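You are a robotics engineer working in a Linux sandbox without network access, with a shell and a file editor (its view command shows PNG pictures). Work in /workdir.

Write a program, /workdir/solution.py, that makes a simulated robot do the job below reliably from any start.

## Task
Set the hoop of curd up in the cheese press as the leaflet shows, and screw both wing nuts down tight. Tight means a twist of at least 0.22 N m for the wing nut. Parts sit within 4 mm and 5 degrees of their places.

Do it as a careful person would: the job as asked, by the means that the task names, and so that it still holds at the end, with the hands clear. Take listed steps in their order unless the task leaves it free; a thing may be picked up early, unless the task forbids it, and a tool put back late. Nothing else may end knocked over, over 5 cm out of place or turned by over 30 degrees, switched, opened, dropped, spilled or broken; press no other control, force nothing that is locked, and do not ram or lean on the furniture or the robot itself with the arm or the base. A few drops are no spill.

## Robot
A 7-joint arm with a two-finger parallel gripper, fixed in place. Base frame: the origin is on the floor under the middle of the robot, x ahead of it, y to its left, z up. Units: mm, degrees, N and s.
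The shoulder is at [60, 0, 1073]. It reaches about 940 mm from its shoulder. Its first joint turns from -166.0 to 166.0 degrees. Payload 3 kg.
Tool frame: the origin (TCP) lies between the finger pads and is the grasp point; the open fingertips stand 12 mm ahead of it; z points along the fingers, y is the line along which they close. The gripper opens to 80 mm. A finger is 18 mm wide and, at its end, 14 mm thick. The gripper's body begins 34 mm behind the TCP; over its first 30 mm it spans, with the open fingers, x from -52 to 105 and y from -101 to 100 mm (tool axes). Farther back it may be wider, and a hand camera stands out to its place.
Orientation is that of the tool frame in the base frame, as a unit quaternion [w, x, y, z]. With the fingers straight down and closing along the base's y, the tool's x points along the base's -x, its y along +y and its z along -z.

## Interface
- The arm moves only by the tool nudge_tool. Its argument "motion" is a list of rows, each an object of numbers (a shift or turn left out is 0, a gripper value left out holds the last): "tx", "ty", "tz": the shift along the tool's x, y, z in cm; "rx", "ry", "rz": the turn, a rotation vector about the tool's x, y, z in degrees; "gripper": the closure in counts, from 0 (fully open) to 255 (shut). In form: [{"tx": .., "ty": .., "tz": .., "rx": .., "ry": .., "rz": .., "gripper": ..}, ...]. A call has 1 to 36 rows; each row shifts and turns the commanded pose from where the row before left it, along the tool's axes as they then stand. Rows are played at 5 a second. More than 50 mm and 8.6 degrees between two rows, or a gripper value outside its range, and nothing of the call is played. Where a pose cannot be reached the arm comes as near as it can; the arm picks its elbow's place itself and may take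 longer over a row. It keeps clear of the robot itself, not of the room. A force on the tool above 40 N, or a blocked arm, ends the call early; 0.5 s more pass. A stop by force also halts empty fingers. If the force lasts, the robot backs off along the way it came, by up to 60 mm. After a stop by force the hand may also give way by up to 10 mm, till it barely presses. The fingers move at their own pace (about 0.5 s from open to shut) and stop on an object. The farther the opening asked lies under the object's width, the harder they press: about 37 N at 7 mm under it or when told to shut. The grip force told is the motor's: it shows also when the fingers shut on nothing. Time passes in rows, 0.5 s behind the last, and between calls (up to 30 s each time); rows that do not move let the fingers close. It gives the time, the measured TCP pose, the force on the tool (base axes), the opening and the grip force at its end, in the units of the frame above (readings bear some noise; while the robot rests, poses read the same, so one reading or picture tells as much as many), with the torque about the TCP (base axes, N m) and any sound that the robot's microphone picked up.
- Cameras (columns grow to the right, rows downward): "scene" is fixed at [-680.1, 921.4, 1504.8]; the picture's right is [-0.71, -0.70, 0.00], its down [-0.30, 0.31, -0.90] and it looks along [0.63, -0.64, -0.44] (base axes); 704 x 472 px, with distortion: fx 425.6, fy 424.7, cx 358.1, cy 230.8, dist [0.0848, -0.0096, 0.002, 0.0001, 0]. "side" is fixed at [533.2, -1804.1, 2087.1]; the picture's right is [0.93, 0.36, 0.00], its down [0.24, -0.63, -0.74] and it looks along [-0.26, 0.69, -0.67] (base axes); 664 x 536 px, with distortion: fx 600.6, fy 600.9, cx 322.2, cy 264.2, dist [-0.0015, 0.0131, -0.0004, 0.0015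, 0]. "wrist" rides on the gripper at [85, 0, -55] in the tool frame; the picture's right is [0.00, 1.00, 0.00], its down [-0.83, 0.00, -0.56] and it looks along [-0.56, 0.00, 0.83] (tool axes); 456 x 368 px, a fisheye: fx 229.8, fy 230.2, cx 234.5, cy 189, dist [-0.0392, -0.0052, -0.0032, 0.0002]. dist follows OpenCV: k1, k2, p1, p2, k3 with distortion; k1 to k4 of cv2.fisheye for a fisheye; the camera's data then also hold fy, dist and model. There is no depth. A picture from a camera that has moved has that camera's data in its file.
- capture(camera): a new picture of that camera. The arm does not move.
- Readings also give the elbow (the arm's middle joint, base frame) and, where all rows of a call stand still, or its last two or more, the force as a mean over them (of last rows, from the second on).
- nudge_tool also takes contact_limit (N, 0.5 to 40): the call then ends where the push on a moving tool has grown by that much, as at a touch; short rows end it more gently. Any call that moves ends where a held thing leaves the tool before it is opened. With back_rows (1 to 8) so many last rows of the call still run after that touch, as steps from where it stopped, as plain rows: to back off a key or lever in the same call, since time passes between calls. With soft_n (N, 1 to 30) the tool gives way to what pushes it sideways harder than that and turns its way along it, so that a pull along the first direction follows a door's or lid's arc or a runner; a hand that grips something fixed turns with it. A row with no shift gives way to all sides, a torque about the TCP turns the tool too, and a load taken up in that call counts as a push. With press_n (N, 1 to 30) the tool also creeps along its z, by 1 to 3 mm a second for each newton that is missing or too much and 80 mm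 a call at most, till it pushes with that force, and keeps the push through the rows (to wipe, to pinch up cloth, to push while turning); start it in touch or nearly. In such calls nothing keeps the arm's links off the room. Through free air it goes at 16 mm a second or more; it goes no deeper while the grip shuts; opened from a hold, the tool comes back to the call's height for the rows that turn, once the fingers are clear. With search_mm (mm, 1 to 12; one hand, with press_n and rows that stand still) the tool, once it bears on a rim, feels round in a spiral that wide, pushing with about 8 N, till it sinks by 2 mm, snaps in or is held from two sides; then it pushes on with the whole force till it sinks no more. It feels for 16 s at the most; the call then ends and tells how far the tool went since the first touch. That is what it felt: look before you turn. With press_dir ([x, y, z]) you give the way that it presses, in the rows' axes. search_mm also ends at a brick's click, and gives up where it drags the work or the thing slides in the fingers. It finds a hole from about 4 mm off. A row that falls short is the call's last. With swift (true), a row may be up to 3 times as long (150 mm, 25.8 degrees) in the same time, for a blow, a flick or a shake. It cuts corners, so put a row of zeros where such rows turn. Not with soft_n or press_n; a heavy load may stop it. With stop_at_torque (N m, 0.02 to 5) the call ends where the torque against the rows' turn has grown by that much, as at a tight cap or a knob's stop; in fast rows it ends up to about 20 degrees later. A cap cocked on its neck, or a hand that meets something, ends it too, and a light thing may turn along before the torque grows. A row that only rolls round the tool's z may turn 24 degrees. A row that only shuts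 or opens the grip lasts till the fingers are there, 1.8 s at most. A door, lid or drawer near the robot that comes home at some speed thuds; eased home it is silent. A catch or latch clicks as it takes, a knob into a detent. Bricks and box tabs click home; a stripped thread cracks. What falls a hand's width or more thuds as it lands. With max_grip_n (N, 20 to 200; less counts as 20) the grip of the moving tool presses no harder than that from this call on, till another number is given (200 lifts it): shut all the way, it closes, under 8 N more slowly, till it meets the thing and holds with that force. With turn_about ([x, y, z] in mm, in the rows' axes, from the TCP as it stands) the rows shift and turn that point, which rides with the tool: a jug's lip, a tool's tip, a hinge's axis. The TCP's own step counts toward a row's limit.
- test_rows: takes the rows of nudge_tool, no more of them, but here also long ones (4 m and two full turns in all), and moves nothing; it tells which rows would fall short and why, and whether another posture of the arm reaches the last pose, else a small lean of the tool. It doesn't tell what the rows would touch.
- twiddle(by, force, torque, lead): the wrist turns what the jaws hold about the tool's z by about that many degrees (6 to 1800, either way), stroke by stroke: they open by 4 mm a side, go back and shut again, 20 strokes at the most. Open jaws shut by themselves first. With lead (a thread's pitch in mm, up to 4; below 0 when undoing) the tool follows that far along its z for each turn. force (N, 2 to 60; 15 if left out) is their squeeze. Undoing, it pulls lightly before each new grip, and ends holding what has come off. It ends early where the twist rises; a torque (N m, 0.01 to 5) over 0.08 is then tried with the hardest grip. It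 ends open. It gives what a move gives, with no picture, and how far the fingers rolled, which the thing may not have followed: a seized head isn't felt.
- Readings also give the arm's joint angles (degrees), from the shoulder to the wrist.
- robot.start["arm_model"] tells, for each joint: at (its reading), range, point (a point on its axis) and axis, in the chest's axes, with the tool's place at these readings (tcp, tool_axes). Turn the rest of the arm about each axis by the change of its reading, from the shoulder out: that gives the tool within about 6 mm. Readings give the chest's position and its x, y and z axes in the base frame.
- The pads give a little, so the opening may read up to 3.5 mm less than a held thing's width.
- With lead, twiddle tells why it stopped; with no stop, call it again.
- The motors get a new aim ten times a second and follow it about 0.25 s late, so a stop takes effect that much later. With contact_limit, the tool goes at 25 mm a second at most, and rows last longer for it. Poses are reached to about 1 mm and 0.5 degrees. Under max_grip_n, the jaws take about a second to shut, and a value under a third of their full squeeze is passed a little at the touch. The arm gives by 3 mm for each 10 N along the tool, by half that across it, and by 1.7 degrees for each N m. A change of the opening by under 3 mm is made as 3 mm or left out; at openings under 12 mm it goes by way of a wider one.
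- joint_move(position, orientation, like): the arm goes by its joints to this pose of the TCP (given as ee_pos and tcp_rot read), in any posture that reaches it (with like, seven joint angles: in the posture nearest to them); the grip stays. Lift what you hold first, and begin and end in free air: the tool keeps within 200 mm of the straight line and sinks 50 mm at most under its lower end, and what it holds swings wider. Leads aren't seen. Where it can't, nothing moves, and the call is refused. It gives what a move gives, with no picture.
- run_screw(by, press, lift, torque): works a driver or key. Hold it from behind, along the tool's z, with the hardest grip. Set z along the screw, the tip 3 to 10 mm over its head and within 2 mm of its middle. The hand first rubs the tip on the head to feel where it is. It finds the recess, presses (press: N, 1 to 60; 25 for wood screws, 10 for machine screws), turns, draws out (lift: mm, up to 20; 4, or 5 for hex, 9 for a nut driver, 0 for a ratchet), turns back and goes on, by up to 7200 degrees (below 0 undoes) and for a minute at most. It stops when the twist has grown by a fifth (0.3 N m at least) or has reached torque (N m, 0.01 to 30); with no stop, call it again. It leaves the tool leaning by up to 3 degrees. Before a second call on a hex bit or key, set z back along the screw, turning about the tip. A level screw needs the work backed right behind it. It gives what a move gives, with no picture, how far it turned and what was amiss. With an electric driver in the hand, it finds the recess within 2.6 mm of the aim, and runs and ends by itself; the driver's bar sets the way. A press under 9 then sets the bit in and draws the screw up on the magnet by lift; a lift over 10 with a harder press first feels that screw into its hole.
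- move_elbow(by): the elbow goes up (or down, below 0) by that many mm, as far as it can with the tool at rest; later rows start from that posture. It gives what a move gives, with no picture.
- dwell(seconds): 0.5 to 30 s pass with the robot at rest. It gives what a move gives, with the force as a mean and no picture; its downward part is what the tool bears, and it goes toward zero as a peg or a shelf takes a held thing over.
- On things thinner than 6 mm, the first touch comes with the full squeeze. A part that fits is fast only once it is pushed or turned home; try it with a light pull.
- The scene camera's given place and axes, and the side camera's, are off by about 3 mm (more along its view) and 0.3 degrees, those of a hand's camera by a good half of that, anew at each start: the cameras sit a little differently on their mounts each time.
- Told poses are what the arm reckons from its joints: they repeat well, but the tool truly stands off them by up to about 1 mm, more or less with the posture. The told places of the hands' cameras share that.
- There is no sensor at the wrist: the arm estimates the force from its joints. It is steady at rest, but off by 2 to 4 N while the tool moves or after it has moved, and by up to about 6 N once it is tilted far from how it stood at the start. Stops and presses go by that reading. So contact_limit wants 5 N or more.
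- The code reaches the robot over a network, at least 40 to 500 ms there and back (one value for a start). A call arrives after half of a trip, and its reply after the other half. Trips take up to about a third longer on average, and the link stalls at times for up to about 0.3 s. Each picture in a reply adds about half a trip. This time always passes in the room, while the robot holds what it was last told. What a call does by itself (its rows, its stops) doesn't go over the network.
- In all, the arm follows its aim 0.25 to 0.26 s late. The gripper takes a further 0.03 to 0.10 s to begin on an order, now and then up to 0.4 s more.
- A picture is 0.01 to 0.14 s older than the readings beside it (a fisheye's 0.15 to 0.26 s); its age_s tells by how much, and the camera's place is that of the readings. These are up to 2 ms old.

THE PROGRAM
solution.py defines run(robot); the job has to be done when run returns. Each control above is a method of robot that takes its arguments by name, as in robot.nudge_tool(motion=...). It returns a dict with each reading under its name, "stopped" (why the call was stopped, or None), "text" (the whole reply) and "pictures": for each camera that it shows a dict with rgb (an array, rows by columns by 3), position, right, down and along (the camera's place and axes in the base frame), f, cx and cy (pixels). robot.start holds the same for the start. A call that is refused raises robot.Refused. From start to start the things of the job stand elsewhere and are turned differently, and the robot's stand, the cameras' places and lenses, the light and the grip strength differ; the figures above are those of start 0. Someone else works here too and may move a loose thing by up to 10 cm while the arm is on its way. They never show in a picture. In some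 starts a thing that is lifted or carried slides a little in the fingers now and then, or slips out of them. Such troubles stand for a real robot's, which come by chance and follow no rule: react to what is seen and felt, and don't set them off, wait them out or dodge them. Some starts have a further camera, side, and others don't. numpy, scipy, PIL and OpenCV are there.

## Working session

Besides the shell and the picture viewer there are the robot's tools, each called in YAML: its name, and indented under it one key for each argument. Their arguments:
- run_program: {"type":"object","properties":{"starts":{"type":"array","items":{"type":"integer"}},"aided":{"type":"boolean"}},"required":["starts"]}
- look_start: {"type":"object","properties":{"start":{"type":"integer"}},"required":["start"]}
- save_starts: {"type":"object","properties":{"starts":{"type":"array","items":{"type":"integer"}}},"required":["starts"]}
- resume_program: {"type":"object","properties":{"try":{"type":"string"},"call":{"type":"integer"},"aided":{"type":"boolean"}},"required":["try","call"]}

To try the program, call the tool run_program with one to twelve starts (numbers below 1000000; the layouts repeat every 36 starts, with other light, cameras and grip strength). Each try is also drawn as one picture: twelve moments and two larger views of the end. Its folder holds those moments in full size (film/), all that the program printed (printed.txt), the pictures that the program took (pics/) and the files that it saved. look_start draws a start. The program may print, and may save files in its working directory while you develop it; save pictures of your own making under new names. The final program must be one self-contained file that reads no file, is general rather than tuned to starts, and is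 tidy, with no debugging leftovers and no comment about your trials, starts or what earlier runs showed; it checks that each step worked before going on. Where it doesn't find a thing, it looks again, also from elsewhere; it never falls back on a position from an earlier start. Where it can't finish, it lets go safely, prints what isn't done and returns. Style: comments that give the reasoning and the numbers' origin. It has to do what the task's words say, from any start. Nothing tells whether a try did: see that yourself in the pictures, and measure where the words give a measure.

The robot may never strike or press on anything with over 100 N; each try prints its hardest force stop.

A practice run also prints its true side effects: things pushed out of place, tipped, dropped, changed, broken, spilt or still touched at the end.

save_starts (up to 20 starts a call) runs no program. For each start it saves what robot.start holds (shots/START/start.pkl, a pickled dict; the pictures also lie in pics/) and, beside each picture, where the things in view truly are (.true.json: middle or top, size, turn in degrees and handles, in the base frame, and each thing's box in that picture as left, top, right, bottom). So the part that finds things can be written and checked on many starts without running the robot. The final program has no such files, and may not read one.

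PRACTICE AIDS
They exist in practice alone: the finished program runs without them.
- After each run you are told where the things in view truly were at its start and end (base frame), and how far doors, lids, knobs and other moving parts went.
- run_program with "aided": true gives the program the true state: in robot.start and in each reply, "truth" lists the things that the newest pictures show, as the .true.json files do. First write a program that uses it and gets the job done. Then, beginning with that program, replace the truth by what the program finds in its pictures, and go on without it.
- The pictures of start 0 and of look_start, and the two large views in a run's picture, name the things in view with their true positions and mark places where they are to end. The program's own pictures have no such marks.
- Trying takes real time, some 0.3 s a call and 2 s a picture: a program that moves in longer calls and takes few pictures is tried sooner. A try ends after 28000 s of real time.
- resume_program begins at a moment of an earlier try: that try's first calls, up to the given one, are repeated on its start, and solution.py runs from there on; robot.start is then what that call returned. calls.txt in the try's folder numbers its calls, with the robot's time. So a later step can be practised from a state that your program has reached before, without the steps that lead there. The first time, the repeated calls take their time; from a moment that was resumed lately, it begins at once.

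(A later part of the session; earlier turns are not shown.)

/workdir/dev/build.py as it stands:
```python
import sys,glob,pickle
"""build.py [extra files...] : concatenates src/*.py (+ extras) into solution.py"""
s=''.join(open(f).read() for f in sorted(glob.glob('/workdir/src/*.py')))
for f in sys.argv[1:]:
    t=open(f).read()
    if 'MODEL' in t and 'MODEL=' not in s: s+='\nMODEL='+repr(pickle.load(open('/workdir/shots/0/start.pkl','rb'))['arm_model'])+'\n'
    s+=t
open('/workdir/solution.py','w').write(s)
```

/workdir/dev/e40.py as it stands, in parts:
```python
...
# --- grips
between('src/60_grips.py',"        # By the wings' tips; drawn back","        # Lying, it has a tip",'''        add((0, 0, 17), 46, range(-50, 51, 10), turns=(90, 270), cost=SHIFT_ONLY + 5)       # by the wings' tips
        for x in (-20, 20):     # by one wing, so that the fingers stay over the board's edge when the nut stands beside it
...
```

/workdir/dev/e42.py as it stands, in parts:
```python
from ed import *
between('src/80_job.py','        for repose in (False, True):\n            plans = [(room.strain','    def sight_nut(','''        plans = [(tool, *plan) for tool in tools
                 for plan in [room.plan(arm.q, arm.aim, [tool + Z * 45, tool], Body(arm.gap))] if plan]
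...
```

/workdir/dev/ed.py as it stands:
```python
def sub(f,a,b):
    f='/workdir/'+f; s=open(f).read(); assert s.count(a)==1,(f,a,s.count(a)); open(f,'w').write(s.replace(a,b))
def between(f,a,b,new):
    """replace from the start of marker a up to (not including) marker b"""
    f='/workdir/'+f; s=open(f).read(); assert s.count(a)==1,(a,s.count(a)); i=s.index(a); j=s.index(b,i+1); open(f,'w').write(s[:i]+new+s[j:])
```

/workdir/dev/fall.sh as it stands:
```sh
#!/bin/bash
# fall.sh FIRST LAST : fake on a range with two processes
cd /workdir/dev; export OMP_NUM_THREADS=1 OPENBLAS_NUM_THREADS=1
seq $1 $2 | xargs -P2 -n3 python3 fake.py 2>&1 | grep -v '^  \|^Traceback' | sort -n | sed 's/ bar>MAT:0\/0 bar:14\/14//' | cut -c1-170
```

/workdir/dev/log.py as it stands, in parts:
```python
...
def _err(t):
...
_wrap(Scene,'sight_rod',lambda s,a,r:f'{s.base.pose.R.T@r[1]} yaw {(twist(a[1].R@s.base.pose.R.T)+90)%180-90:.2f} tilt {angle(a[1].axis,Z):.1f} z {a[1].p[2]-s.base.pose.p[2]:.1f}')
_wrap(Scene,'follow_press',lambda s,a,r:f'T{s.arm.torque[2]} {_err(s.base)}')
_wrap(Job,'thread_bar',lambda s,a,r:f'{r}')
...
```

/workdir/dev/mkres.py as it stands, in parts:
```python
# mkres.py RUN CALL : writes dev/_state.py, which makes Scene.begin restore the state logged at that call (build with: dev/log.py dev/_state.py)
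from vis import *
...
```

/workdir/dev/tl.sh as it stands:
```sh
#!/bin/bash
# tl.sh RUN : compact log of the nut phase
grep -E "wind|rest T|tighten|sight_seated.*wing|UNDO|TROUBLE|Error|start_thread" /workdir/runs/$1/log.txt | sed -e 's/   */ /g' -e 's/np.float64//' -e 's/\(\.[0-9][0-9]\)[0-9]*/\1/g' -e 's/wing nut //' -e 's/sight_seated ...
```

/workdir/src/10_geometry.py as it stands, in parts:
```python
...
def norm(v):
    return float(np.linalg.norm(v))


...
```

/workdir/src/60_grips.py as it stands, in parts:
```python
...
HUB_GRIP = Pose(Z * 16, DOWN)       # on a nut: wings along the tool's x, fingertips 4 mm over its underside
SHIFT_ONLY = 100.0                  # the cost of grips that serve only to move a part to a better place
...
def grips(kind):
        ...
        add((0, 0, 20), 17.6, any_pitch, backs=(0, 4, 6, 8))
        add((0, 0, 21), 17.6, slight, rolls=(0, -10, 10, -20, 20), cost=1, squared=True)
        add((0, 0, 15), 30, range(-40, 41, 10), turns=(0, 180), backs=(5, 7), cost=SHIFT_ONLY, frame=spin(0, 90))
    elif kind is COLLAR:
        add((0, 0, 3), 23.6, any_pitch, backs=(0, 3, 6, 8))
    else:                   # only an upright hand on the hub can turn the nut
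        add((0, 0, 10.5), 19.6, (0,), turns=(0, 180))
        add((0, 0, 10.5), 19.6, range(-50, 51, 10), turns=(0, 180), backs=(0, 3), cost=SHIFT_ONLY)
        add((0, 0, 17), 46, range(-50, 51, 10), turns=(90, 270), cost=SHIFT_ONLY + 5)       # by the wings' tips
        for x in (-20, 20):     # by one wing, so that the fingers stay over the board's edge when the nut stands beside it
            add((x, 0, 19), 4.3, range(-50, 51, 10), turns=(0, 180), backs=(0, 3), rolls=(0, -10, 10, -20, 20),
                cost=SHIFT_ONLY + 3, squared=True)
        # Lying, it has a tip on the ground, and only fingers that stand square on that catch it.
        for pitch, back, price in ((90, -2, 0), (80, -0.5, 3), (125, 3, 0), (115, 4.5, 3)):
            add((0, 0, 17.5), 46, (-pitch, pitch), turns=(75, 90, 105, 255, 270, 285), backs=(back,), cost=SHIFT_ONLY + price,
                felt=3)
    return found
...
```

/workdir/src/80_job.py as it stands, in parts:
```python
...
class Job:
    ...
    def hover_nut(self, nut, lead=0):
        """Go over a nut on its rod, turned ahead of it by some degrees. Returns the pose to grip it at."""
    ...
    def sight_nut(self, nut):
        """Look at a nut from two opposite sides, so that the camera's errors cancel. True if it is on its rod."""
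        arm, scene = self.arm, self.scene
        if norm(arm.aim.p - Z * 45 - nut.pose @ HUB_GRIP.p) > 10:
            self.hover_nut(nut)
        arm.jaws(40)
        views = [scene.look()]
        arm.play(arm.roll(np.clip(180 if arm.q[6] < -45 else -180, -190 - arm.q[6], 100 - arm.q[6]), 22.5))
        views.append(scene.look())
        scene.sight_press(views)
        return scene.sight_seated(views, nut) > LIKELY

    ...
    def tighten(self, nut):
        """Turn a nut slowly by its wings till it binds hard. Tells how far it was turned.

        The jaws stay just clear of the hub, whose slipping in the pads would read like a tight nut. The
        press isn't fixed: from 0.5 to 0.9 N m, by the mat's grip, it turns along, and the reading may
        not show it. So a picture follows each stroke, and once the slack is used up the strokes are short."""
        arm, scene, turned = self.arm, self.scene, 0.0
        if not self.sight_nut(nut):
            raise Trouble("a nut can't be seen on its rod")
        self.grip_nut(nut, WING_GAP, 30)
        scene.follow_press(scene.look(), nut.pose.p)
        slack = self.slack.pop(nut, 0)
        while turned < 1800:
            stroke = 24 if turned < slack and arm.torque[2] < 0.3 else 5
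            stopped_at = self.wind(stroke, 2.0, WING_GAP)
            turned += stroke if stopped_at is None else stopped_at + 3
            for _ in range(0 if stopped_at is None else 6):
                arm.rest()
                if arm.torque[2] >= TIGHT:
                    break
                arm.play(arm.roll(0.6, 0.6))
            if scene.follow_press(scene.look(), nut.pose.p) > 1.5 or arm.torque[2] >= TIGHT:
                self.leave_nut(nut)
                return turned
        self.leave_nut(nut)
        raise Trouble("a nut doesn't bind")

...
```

```bash
cd /workdir; cat > dev/e43.py <<'E'
from ed import *
sub('src/80_job.py','''        if norm(arm.aim.p - Z * 45 - nut.pose @ HUB_GRIP.p) > 10:
            self.hover_nut(nut)
''','''        self.hover_nut(nut)
''')
E
cd dev; python3 e43.py; cd ..; python3 dev/build.py; dev/fall.sh 13 13;  dev/fall.sh 72 107; dev/tl.sh 031_start138 | head -30 | cut -c1-150; ls runs/031_start138/L0[34]*.pkl | tr '\n' ' ' | sed 's/runs.031_start138.//g'
```

```text
13 ok sim563 cpu16 foll:25/40 JM nut>MAT:10/10[3s] JM JM
follower: no way to grip the follower
follower: no way to grip the follower
follower: no way to grip the follower
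follower: no way to grip the follower
follower: no way to grip the follower
wing nut: no way to grip the wing nut
wing nut: no way to grip the wing nut
wing nut: no way to grip the wing nut
72 ok sim520 cpu14 (moved wing nut [292. -59.]) spri:20/20
73 ok sim531 cpu8 (moved pusher block [243. -63.]) foll:50/50 spri:20/20
74 ok sim575 cpu14 foll>MAT:44/50 JM JM JM spri_L:0/90[6s] nut>MAT:0/0
75 ok sim549 cpu13 (moved follower [342. 205.]) foll:40/40[4s] JM JM spri:30/30 nut>MAT:10/10
76 ok sim541 cpu9 pan:16/16[3s] JM JM JM
77 ok sim519 cpu7 spri:20/20
78 ok sim536 cpu12 cup:0/0[3s] foll:30/40 JM JM JM
79 ok sim521 cpu11 (moved drip pan [-220.   77.]) bar:14/14 spri:22/22[6s] JM
80 ok sim527 cpu9 (moved hoop [-254.   -9.]) spri:40/40
81 ok sim541 cpu14 (moved spring [-32. -50.]) pan:16/16 spri_L:10/100[4s] nut>MAT:40/40
82 ok sim529 cpu8 (moved wing nut [269. -10.]) spri_L:30/120 JM
83 ok sim574 cpu14 (moved wing nut [240.  25.]) spri:40/40[7s] spri:30/30 JM nut_L>MAT:10/80 INSP3 nut_L>MAT:10/80
84 ok sim510 cpu5 (moved spring [ 296. -174.]) spri:20/20
85 ok sim589 cpu17 (moved follower [270. 212.]) cup:0/0[3s] foll>MAT:50/50 JM JM nut>MAT:10/10[6s] JM
86 ok sim519 cpu12 (moved cross bar [ 83. -74.]) bar:14/14 JM spri:40/40[6s] nut>MAT:0/0
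87 ok sim520 cpu11 cup:0/0[3s] spri:30/30 spri:20/20
88 ok sim525 cpu6 (moved wing nut [ 350. -171.])
89 FAILED sim416 cpu16 (moved wing nut [326. 180.]) JM NOGRIP NOGRIP SURVEY NOGRIP NOGRIP SURVEY NOGRIP NOGRIP SURVEY
90 ok sim548 cpu9 (moved cross bar [-13. -76.]) bar>MAT:15/15 JM bar:14/14 spri:30/30 nut>MAT:0/0
91 ok sim536 cpu9 (moved spring [301. -94.]) cup:0/0[3s] spri:20/20 nut>MAT:0/0
92 ok sim515 cpu11 (moved wing nut [300. -59.]) spri:14/14[4s]
93 ok sim566 cpu7 (moved pusher block [374. 182.]) bloc:20/20 nut_L>MAT:10/80 INSP3 nut_L>MAT:10/80
94 ok sim544 cpu7 (moved wing nut [205. -87.]) nut>MAT:0/0
95 ok sim513 cpu6
96 ok sim619 cpu26 (moved follower [289. 202.]) NOGRIP NOGRIP SURVEY NOGRIP NOGRIP SURVEY foll>MAT:50/50 JM spri:20/20 nut_L>MAT:10/80 INSP3 nut_L>MAT:10/80
97 ok sim527 cpu6 (moved hoop [-263.  -84.])
98 ok sim514 cpu9 cup:0/0[3s] foll:36/40 JM spri:20/20
99 ok sim571 cpu11 (moved spring [203. 113.]) JM nut>MAT:22/22
100 ok sim523 cpu11 (moved wing nut [ 338. -179.]) JM bar:14/14 spri_L:0/90[5s] JM
101 ok sim564 cpu14 foll>MAT:42/50 bar>MAT:0/0 JM bar:14/14 spri:40/40[5s] spri:30/30
102 ok sim552 cpu10 foll:40/40 JM JM nut>MAT:20/20
103 ok sim541 cpu8 (moved wing nut [278. -57.]) foll:30/40 JM JM
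104 ok sim530 cpu7 JM
105 ok sim612 cpu16 bloc_L>MAT:42/130 INSP3 bloc_L>MAT:42/130 bloc_L:50/40 INSP3 bloc_L:50/40 spri:40/40 JM nut>MAT:0/0[4s] JM
106 ok sim541 cpu13 (moved wing nut [298. -45.]) foll:18/20 spri_L:0/90[5s] nut>MAT:10/10 JM
107 FAILED sim122 cpu10 (moved follower [250. 226.]) NOGRIP NOGRIP SURVEY NOGRIP NOGRIP SURVEY NOGRIP NOGRIP SURVEY

[ 157 272.1] check_grip TROUBLE the cross bar isn't in the fingers
[ 168 291.1] put_in TROUBLE the cross bar isn't in the fingers
[ 353 587.4] start_thread T[-0.13, 0.01, 0.18] F[ 0.9 3.7 -1.7] q7 92.4 held [-0.7 0.7 14.6] 
[ 358 593.8] see score 0.78 tilt1.2 at[603.2 467.7 978.2] in press [ 82.1 -0.2 215. ] 
[ 364 601.4] see score 0.76 tilt0.7 at[602.2 469.4 980.8] in press [ 83.2 -0.2 217.1] 
[ 388 677.5] wind (1800, 22.5, 0) -> None T[-0.15, 0.08, 0.09] F[ 0. 1.1 -1.2] gap 18.7 q7 -79.6 
[ 396 687.8] see score 0.71 tilt0.2 at[601.1 468.5 974.3] in press [ 82.8 0.1 210.6] 
[ 428 748.8] start_thread T[-0.02, 0.14, 0.23] F[-2.7 0.3 1.8] q7 97.8 held [-0.2 -1. 14.6] 
[ 433 754.6] see score 0.75 tilt1.4 at[718.9 352.8 979.4] in press [-82.1 -0.4 216. ] 
[ 439 762.4] see score 0.69 tilt0.2 at[718.6 353.8 980.7] in press [-81.7 -0.3 217.2] 
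[ 469 845.5] wind (1800, 22.5, 0) -> None T[-0.31, 0.07, 0.14] F[ 0.6 2. -0.2] gap 19.0 q7 -63.5 
[ 477 855.9] see score 0.69 tilt0.4 at[717.7 352.6 974.5] in press [-81.6 -1. 210.6] 
[ 483 863.9] see score 0.70 tilt0.2 at[717.9 352.2 974.1] in press [-82.1 -0.4 210.8] 
[ 493 887.2] wind (72, 2.0, 22.0) -> None T[-0.06, -0.03, 0.18] F[-0.7 2.9 -1.6] gap 22.3 q7 35.5 
[ 496 900.7] wind (72, 2.0, 22.0) -> None T[-0.2, 0.08, 0.12] F[ 1.2 1.1 -0.5] gap 22.3 q7 -66.8 
[ 497 909.2] wind (72, 2.0, 22.0) -> None T[-0.12, -0.11, 0.27] F[-1. 3.7 -1.5] gap 20.4 q7 1.4 
[ 500 923.1] wind (72, 2.0, 22.0) -> None T[-0.14, -0.18, 0.27] F[-0.7 5.2 0.6] gap 22.8 q7 -101.2 
[ 501 931.7] wind (72, 2.0, 22.0) -> None T[-0.06, -0.01, 0.19] F[-0.3 0.7 0. ] gap 20.2 q7 -32.7 
[ 502 933.4] wind (72, 2.0, 22.0) -> 5.12 T[-0.11, 0.0, 0.28] F[0.2 1.6 0. ] gap 19.7 q7 -27.8  0.25 0.19 0.23 0.23 0.22 0.28
[ 515 957.5] wind (72, 2.0, 22.0) -> None T[-0.03, 0.01, 0.12] F[-1.1 1.4 -1.5] gap 22.8 q7 44.3 
[ 518 972.2] wind (72, 2.0, 22.0) -> 47.93 T[-0.14, -0.02, 0.14] F[-0.5 0.1 0.2] gap 22.1 q7 -80.5  0.13 0.14 0.13 0.13 0.1 0.09
[ 531 995.8] wind (72, 2.0, 22.0) -> 70.99 T[0.02, -0.03, 0.54] F[ 2.3 8. -0.6] gap 19.2 q7 -9.3  0.54 0.42 0.63
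[ 540 1007.8] tighten 565.06 
[ 547 1018.3] see score 0.13 tilt0.9 at[605.8 471.2 967.6] in press [ 81.4 -4.8 204.2] 
[ 547 1018.3] tighten TROUBLE a nut can't be seen on its rod
[ 560 1040.5] tighten TROUBLE no way to a nut on its rod
[ 573 1059.5] tighten TROUBLE no way to a nut on its rod
[ 586 1077.7] tighten TROUBLE no way to a nut on its rod
[ 599 1095.8] tighten TROUBLE no way to a nut on its rod
L0311.pkl L0315.pkl L0324.pkl L0338.pkl L0341.pkl L0350.pkl L0358.pkl L0361.pkl L0364.pkl L0393.pkl L0396.pkl L0399.pkl L0406.pkl L0414.pkl L0422.pkl L0433.pkl L0436.pkl L0439.pkl L0474.pkl L0477.pkl L0480.pkl L0483.pkl 
```

```bash
cd /workdir; cat > dev/e44.py <<'E'
from ed import *
sub('src/60_grips.py',"turns=(90, 270), cost=SHIFT_ONLY + 5)       # by the wings' tips","turns=(90, 270), backs=(0, 3), cost=SHIFT_ONLY + 5)     # by the wings' tips")
sub('dev/log.py',"lambda s,a,r:f'T{s.arm.torque[2]} {_err(s.base)}')","lambda s,a,r:f'{r} T{s.arm.torque[2]} q7 {s.arm.q[6]:.0f} {_err(s.base)}')")
E
cd dev; python3 e44.py; cat build.py; python3 mkres.py 031_start138 477; cd ..; python3 dev/build.py dev/log.py dev/_state.py; grep -c MODEL solution.py; dev/fall.sh 89 89
```

```text
import sys,glob,pickle
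"""build.py [extra files...] : concatenates src/*.py (+ extras) into solution.py"""
s=''.join(open(f).read() for f in sorted(glob.glob('/workdir/src/*.py')))
for f in sys.argv[1:]:
    t=open(f).read()
    if 'MODEL' in t and 'MODEL=' not in s: s+='\nMODEL='+repr(pickle.load(open('/workdir/shots/0/start.pkl','rb'))['arm_model'])+'\n'
    s+=t
open('/workdir/solution.py','w').write(s)
2
wing nut: no way to grip the wing nut
89 ok sim561 cpu11 (moved wing nut [326. 180.]) JM NOGRIP NOGRIP SURVEY nut>MAT:40/40
```

resume_program:
  try: "031_start138"
  call: 476
  aided: true

```text
start 138: the program ran to its end; ended at 1405 s after 380 calls; force stops 0; side effects: none; picture: runs/033_start138/film.png
truly, at the start (base frame, mm): press base middle [661.0, 414.0, 862.0], turned -45.0 degrees; drip pan middle [559.0, 566.0, 760.0], turned -45.0 degrees; drain cup middle [474.0, 453.0, 766.0], turned -45.0 degrees; cheese hoop middle [451.0, 648.0, 797.0], turned -168.0 degrees; follower disc middle [907.0, 233.0, 772.0], turned -156.0 degrees; pusher block middle [801.0, 289.0, 770.0], turned 43.0 degrees; cross bar middle [590.0, 286.0, 761.0], turned -45.0 degrees; press spring middle [514.0, 257.0, 749.0], turned -44.0 degrees; brass collar middle [714.0, 255.0, 768.0], turned -45.0 degrees; press spring middle [836.0, 96.0, 755.0], turned 118.0 degrees; brass collar middle [753.0, 216.0, 768.0], turned -45.0 degrees; wing nut middle [879.0, 137.0, 752.0], turned 152.0 degrees; wing nut middle [728.0, 151.0, 764.0], turned -129.0 degrees
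truly, at the end (base frame, mm): press base middle [659.0, 411.0, 862.0], turned -45.0 degrees; drip pan middle [658.0, 412.0, 785.0], turned -28.0 degrees; drain cup middle [659.0, 411.0, 794.0], turned -48.0 degrees; cheese hoop middle [658.0, 411.0, 830.0], turned -169.0 degrees; follower disc middle [657.0, 411.0, 865.0], turned -142.0 degrees; pusher block middle [657.0, 411.0, 887.0], turned 41.0 degrees; cross bar middle [659.0, 411.0, 914.0], turned -46.0 degrees; press spring middle [716.0, 352.0, 938.0], turned 70.0 degrees; brass collar middle [602.0, 469.0, 957.0], turned -63.0 degrees; press spring middle [602.0, 470.0, 938.0], turned 133.0 degrees; brass collar middle [717.0, 353.0, 956.0], turned -47.0 degrees; wing nut middle [717.0, 353.0, 972.0], turned -33.0 degrees; wing nut middle [601.0, 469.0, 973.0], turned -73.0 degrees; parts board middle [633.0, 385.0, 755.0], turned -45.0 degrees
```

```bash
cd /workdir; cat runs/033_start138/printed.txt; grep -E "follow_press|tighten|TROUBLE|rest T|STOP" runs/033_start138/log.txt | sed -e 's/press base tilt0.0.[0-9.]*//' -e 's/   */ /g' -e 's/follow_press//' | cut -c1-100 | awk '{printf "%s%s",$0,(NR%2?"  |  ":"\n")}'
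```

```text
[ 31 898.5]  -0.0 T0.24 q7 -33 err[ 0.7 -1.1 -0.5] dyaw0.1   |  [ 34 903.8]  -0.25 T0.08 q7 -11 err[ 1.5 -1.3 -0.5] dyaw0.4 
[ 37 909.1]  0.25 T0.17 q7 12 err[ 0.7 -1.1 -0.5] dyaw0.1   |  [ 40 914.4]  -0.0 T0.2 q7 35 err[ 1.7 -2.1 -0.5] dyaw0.1 
[ 43 919.8]  -0.25 T0.18 q7 58 err[ 0.5 -1.3 -0.5] dyaw0.4   |  [ 47 929.4]  0.75 T0.25 q7 -90 err[ 0.2 -0.6 -0.5] dyaw-0.4 
[ 50 934.7]  -0.5 T0.24 q7 -67 err[ 0.7 -1.1 -0.5] dyaw0.1   |  [ 53 940.0]  -0.0 T0.25 q7 -45 err[ 0.7 -1.1 -0.5] dyaw0.1 
[ 56 945.5]  0.25 T0.22 q7 -22 err[ 1. -0.8 -0.5] dyaw-0.1   |  [ 59 950.8]  -0.5 T0.19 q7 1 err[ 1.5 -1.3 -0.5] dyaw0.4 
[ 62 956.6]  0.25 T0.27 q7 24 err[ 1.7 -2.1 -0.5] dyaw0.1   |  [ 65 961.9]  -0.25 T0.21 q7 46 err[ 1.5 -2.3 -0.5] dyaw0.4 
[ 69 971.3]  -0.0 T0.25 q7 -101 err[-0.5 -1.3 -0.5] dyaw0.4   |  [ 72 977.2]  0.25 T0.15 q7 -79 err[ 0.7 -1.1 -0.5] dyaw0.1 
[ 75 983.1]  -0.0 T0.14 q7 -56 err[ 0.7 -0.1 -0.5] dyaw0.1   |  [ 78 986.5]  -0.0 T0.19 q7 -52 err[ 0.7 -0.1 -0.5] dyaw0.1 
[ 81 990.0]  -0.0 T0.11 q7 -46 err[ 0.7 -0.1 -0.5] dyaw0.1   |  [ 84 994.1]  0.25 T0.14 q7 -42 err[ 1. -0.8 -0.5] dyaw-0.1 
[ 87 997.8]  -0.0 T0.1 q7 -37 err[ 1. -0.8 -0.5] dyaw-0.1   |  [ 90 1001.3]  -0.25 T0.18 q7 -33 err[ 0.7 -0.1 -0.5] dyaw0.1 
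[ 93 1005.3]  0.25 T0.08 q7 -28 err[ 1. -0.8 -0.5] dyaw-0.1   |  [ 96 1009.3]  -0.0 T0.18 q7 -23 err[ 1. -0.8 -0.5] dyaw-0.1 
[ 99 1012.8]  -0.0 T0.15 q7 -18 err[ 1. -0.8 -0.5] dyaw-0.1   |  [ 102 1016.8]  0.25 T0.2 q7 -13 err[ 1.2 -0.6 -0.5] dyaw-0.4 
[ 105 1020.8]  -0.25 T0.1 q7 -9 err[ 1. -0.8 -0.5] dyaw-0.1   |  [ 108 1024.3]  0.25 T0.11 q7 -4 err[ 1.2 -0.6 -0.5] dyaw-0.4 
[ 111 1028.4]  -0.25 T0.09 q7 1 err[ 1. -0.8 -0.5] dyaw-0.1   |  [ 114 1032.5]  -0.0 T0.19 q7 6 err[ 2. -0.8 -0.5] dyaw-0.1 
[ 117 1036.2]  -0.0 T0.18 q7 10 err[ 1. -0.8 -0.5] dyaw-0.1   |  [ 120 1040.5]  -0.25 T0.13 q7 15 err[ 1.7 -1.1 -0.5] dyaw0.1 
[ 123 1044.6]  0.25 T0.15 q7 20 err[ 1. -0.8 -0.5] dyaw-0.1   |  [ 126 1048.6]  -0.0 T0.23 q7 25 err[ 1. -0.8 -0.5] dyaw-0.1 
[ 129 1052.7]  -0.0 T0.22 q7 29 err[ 1. -0.8 -0.5] dyaw-0.1   |  [ 132 1057.1]  -0.0 T0.25 q7 34 err[ 1. -0.8 -0.5] dyaw-0.1 
[ 135 1061.0]  -0.0 T0.26 q7 39 err[ 1. -0.8 -0.5] dyaw-0.1   |  [ 138 1065.0]  -0.0 T0.16 q7 44 err[ 1. -0.8 -0.5] dyaw-0.1 
[ 141 1069.2]  -0.0 T0.11 q7 49 err[ 1. -0.8 -0.5] dyaw-0.1   |  [ 145 1076.6]  -0.0 T0.36 q7 -118 err[-0. -0.8 -0.5] dyaw-0.1 
[ 146 1079.4] nudge_tool {'stop_at_torque': 0.15} STOP stopped in row 3: the held thing left the too  |  [ 147 1080.8] rest T[-0.1, 0.02, 0.21] 
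[ 149 1083.3] rest T[-0.16, 0.04, 0.15]   |  [ 151 1085.7] rest T[-0.13, 0.0, 0.23] 
[ 153 1088.3] rest T[-0.11, 0.01, 0.21]   |  [ 155 1090.8] rest T[-0.07, -0.06, 0.21] 
[ 157 1093.2] rest T[-0.12, -0.05, 0.13]   |  [ 160 1095.7]  -0.0 T0.19 q7 -110 err[-0. -0.8 -0.5] dyaw-0.1 
[ 163 1099.7]  -0.0 T0.16 q7 -104 err[-0. -0.8 -0.5] dyaw-0.1   |  [ 166 1103.7]  -0.0 T0.22 q7 -100 err[ 1. -0.8 -0.5] dyaw-0.1 
[ 169 1107.7]  -0.0 T0.2 q7 -95 err[ 1. -0.8 -0.5] dyaw-0.1   |  [ 172 1111.7]  -0.0 T0.14 q7 -90 err[ 1. -0.8 -0.5] dyaw-0.1 
[ 175 1115.6]  -0.0 T0.1 q7 -86 err[-0. 0.2 -0.5] dyaw-0.1   |  [ 178 1119.5]  -0.0 T0.09 q7 -81 err[ 1. -0.8 -0.5] dyaw-0.1 
[ 179 1122.2] nudge_tool {'stop_at_torque': np.float64(0.36)} STOP stopped in row 3: the torque grew  |  [ 180 1123.6] rest T[-0.01, -0.05, 0.35] 
[ 182 1126.0] rest T[0.0, -0.09, 0.55]   |  [ 184 1128.5] rest T[-0.01, -0.09, 0.68] 
[ 186 1129.9]  0.5 T0.69 q7 -76 err[ 0.5 -0.3 -0.5] dyaw-0.6   |  [ 188 1133.8] tighten 496.7126657550112 cpu5.6
[ 202 1156.9]  -0.0 T0.11 q7 -43 err[ 0.6 -1. -0.1] dyaw-0.3   |  [ 205 1163.0]  0.5 T0.36 q7 -20 err[ 1.1 -0.5 -0.1] dyaw-0.8 
[ 208 1166.6]  -0.0 T0.19 q7 -16 err[ 1.1 -0.5 -0.1] dyaw-0.8   |  [ 211 1173.9]  -0.25 T0.38 q7 7 err[ 1.4 -1.2 -0.1] dyaw-0.5 
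[ 214 1177.4]  -0.0 T0.36 q7 12 err[ 1.4 -1.2 -0.1] dyaw-0.5   |  [ 217 1180.9]  0.25 T0.29 q7 17 err[ 1.1 -1.5 -0.1] dyaw-0.8 
[ 218 1187.4] nudge_tool {'stop_at_torque': np.float64(0.16000000000000003)} STOP stopped in row 12:  |  [ 219 1188.8] rest T[-0.11, 0.0, 0.36] 
[ 221 1191.3] rest T[-0.16, -0.01, 0.37]   |  [ 223 1193.8] rest T[-0.29, -0.01, 0.33] 
[ 225 1196.2] rest T[-0.24, -0.07, 0.34]   |  [ 227 1198.6] rest T[-0.24, -0.03, 0.29] 
[ 229 1201.1] rest T[-0.28, -0.01, 0.3]   |  [ 232 1203.7]  -0.25 T0.27 q7 43 err[ 1.4 -1.2 -0.1] dyaw-0.5 
[ 235 1210.5]  -0.25 T0.4 q7 65 err[ 1.6 -2. -0.1] dyaw-0.3   |  [ 239 1218.5]  0.5 T0.14 q7 -100 err[ 0.1 -1.5 -0.1] dyaw-0.8 
[ 240 1222.0] nudge_tool {'stop_at_torque': np.float64(0.31)} STOP stopped in row 8: the torque grew  |  [ 241 1223.4] rest T[-0.23, 0.01, 0.26] 
[ 243 1225.8] rest T[-0.24, 0.02, 0.21]   |  [ 245 1228.2] rest T[-0.15, 0.09, 0.23] 
[ 247 1230.7] rest T[-0.1, 0.0, 0.25]   |  [ 249 1233.3] rest T[-0.14, -0.01, 0.21] 
[ 251 1235.7] rest T[-0.12, 0.03, 0.15]   |  [ 254 1238.2]  -0.0 T0.18 q7 -84 err[ 0.1 -1.5 -0.1] dyaw-0.8 
[ 257 1242.2]  0.25 T0.16 q7 -80 err[ 0.8 -1.7 -0.1] dyaw-1.0   |  [ 260 1246.0]  -0.5 T0.32 q7 -74 err[ 0.4 -1.2 -0.1] dyaw-0.5 
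[ 263 1250.3]  0.25 T0.25 q7 -70 err[ 0.1 -1.5 -0.1] dyaw-0.8   |  [ 266 1254.4]  -0.25 T0.2 q7 -65 err[ 0.4 -1.2 -0.1] dyaw-0.5 
[ 267 1256.6] nudge_tool {'stop_at_torque': np.float64(0.25)} STOP stopped in row 3: the torque grew  |  [ 268 1257.9] rest T[-0.11, 0.11, 0.34] 
[ 270 1260.3] rest T[-0.1, 0.06, 0.37]   |  [ 272 1262.8] rest T[-0.11, 0.0, 0.44] 
[ 274 1265.3] rest T[-0.11, 0.02, 0.43]   |  [ 276 1267.8] rest T[-0.13, 0.0, 0.43] 
[ 278 1270.2] rest T[-0.2, 0.09, 0.39]   |  [ 281 1272.7]  -0.0 T0.4 q7 -59 err[ 0.4 -1.2 -0.1] dyaw-0.5 
[ 284 1276.2]  -0.0 T0.28 q7 -55 err[ 0.4 -1.2 -0.1] dyaw-0.5   |  [ 285 1278.5] nudge_tool {'stop_at_torque': np.float64(0.16999999999999998)} STOP stopped in row 3: 
[ 286 1279.9] rest T[0.01, 0.02, 0.17]   |  [ 288 1282.3] rest T[-0.07, 0.0, 0.2] 
[ 290 1284.8] rest T[-0.04, 0.02, 0.19]   |  [ 292 1287.2] rest T[-0.16, -0.11, 0.17] 
[ 294 1289.5] rest T[-0.18, -0.19, 0.21]   |  [ 296 1292.0] rest T[-0.17, -0.24, 0.16] 
[ 299 1294.5]  -0.0 T0.15 q7 -48 err[ 0.4 -1.2 -0.1] dyaw-0.5   |  [ 300 1296.8] nudge_tool {'stop_at_torque': np.float64(0.30000000000000004)} STOP stopped in row 3: 
[ 301 1298.2] rest T[-0.18, -0.12, 0.24]   |  [ 303 1300.7] rest T[-0.22, -0.09, 0.23] 
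[ 305 1303.1] rest T[-0.23, -0.11, 0.21]   |  [ 307 1305.7] rest T[-0.33, -0.08, 0.21] 
[ 309 1308.1] rest T[-0.38, -0.12, 0.23]   |  [ 311 1310.6] rest T[-0.43, -0.05, 0.18] 
[ 314 1313.0]  0.25 T0.16 q7 -41 err[ 0.1 -0.5 -0.1] dyaw-0.8   |  [ 315 1315.5] nudge_tool {'stop_at_torque': np.float64(0.29000000000000004)} STOP stopped in row 3: 
[ 316 1316.9] rest T[-0.14, 0.0, 0.26]   |  [ 318 1319.3] rest T[-0.17, 0.05, 0.25] 
[ 320 1321.7] rest T[-0.15, 0.0, 0.26]   |  [ 322 1324.1] rest T[-0.21, 0.08, 0.28] 
[ 324 1326.5] rest T[-0.23, 0.05, 0.3]   |  [ 326 1329.0] rest T[-0.21, 0.11, 0.27] 
[ 329 1331.5]  -0.25 T0.25 q7 -33 err[ 0.4 -0.2 -0.1] dyaw-0.5   |  [ 332 1336.0]  0.25 T0.18 q7 -28 err[ 0.1 -0.5 -0.1] dyaw-0.8 
[ 333 1338.3] nudge_tool {'stop_at_torque': np.float64(0.27)} STOP stopped in row 3: the torque grew  |  [ 334 1339.7] rest T[-0.32, -0.01, 0.45] 
[ 336 1342.8] rest T[-0.25, 0.03, 0.2]   |  [ 338 1345.2] rest T[-0.37, 0.06, 0.24] 
[ 340 1347.6] rest T[-0.34, 0.05, 0.22]   |  [ 342 1350.1] rest T[-0.3, 0.05, 0.14] 
[ 344 1352.5] rest T[-0.32, 0.1, 0.18]   |  [ 347 1355.4]  -0.25 T1.06 q7 -22 err[ 0.4 -1.2 -0.1] dyaw-0.5 
[ 349 1359.3] tighten 197.75075234104335 cpu3.6  |  [ 366 1381.9]  0.5 T0.12 q7 84 err[ 1.3 -2.3 -0.2] dyaw-1.0 
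[ 370 1389.5]  -0.25 T0.07 q7 -81 err[ 0.1 -0.5 -0.2] dyaw-0.8   |  [ 373 1393.2]  -0.0 T0.25 q7 -77 err[ 0.1 -0.5 -0.2] dyaw-0.8 
[ 374 1395.6] nudge_tool {'stop_at_torque': np.float64(0.2)} STOP stopped in row 3: the torque grew   |  [ 375 1397.0] rest T[-0.14, 0.04, 1.18] 
[ 377 1398.4]  -0.0 T1.19 q7 -73 err[ 0.1 -0.5 -0.2] dyaw-0.8   |  [ 379 1402.3] tighten 17.079810688987777 
```

```bash
cd /workdir; python3 dev/build.py dev/log.py; dev/fall.sh 155 155
```

```text
155 ok sim609 cpu15 (moved cross bar [  -0. -113.]) spri:40/40[4s] spri:40/40 JM nut>MAT:10/10 JM nut_L>MAT:10/80 JM INSP3 nut_L>MAT:10/80
```

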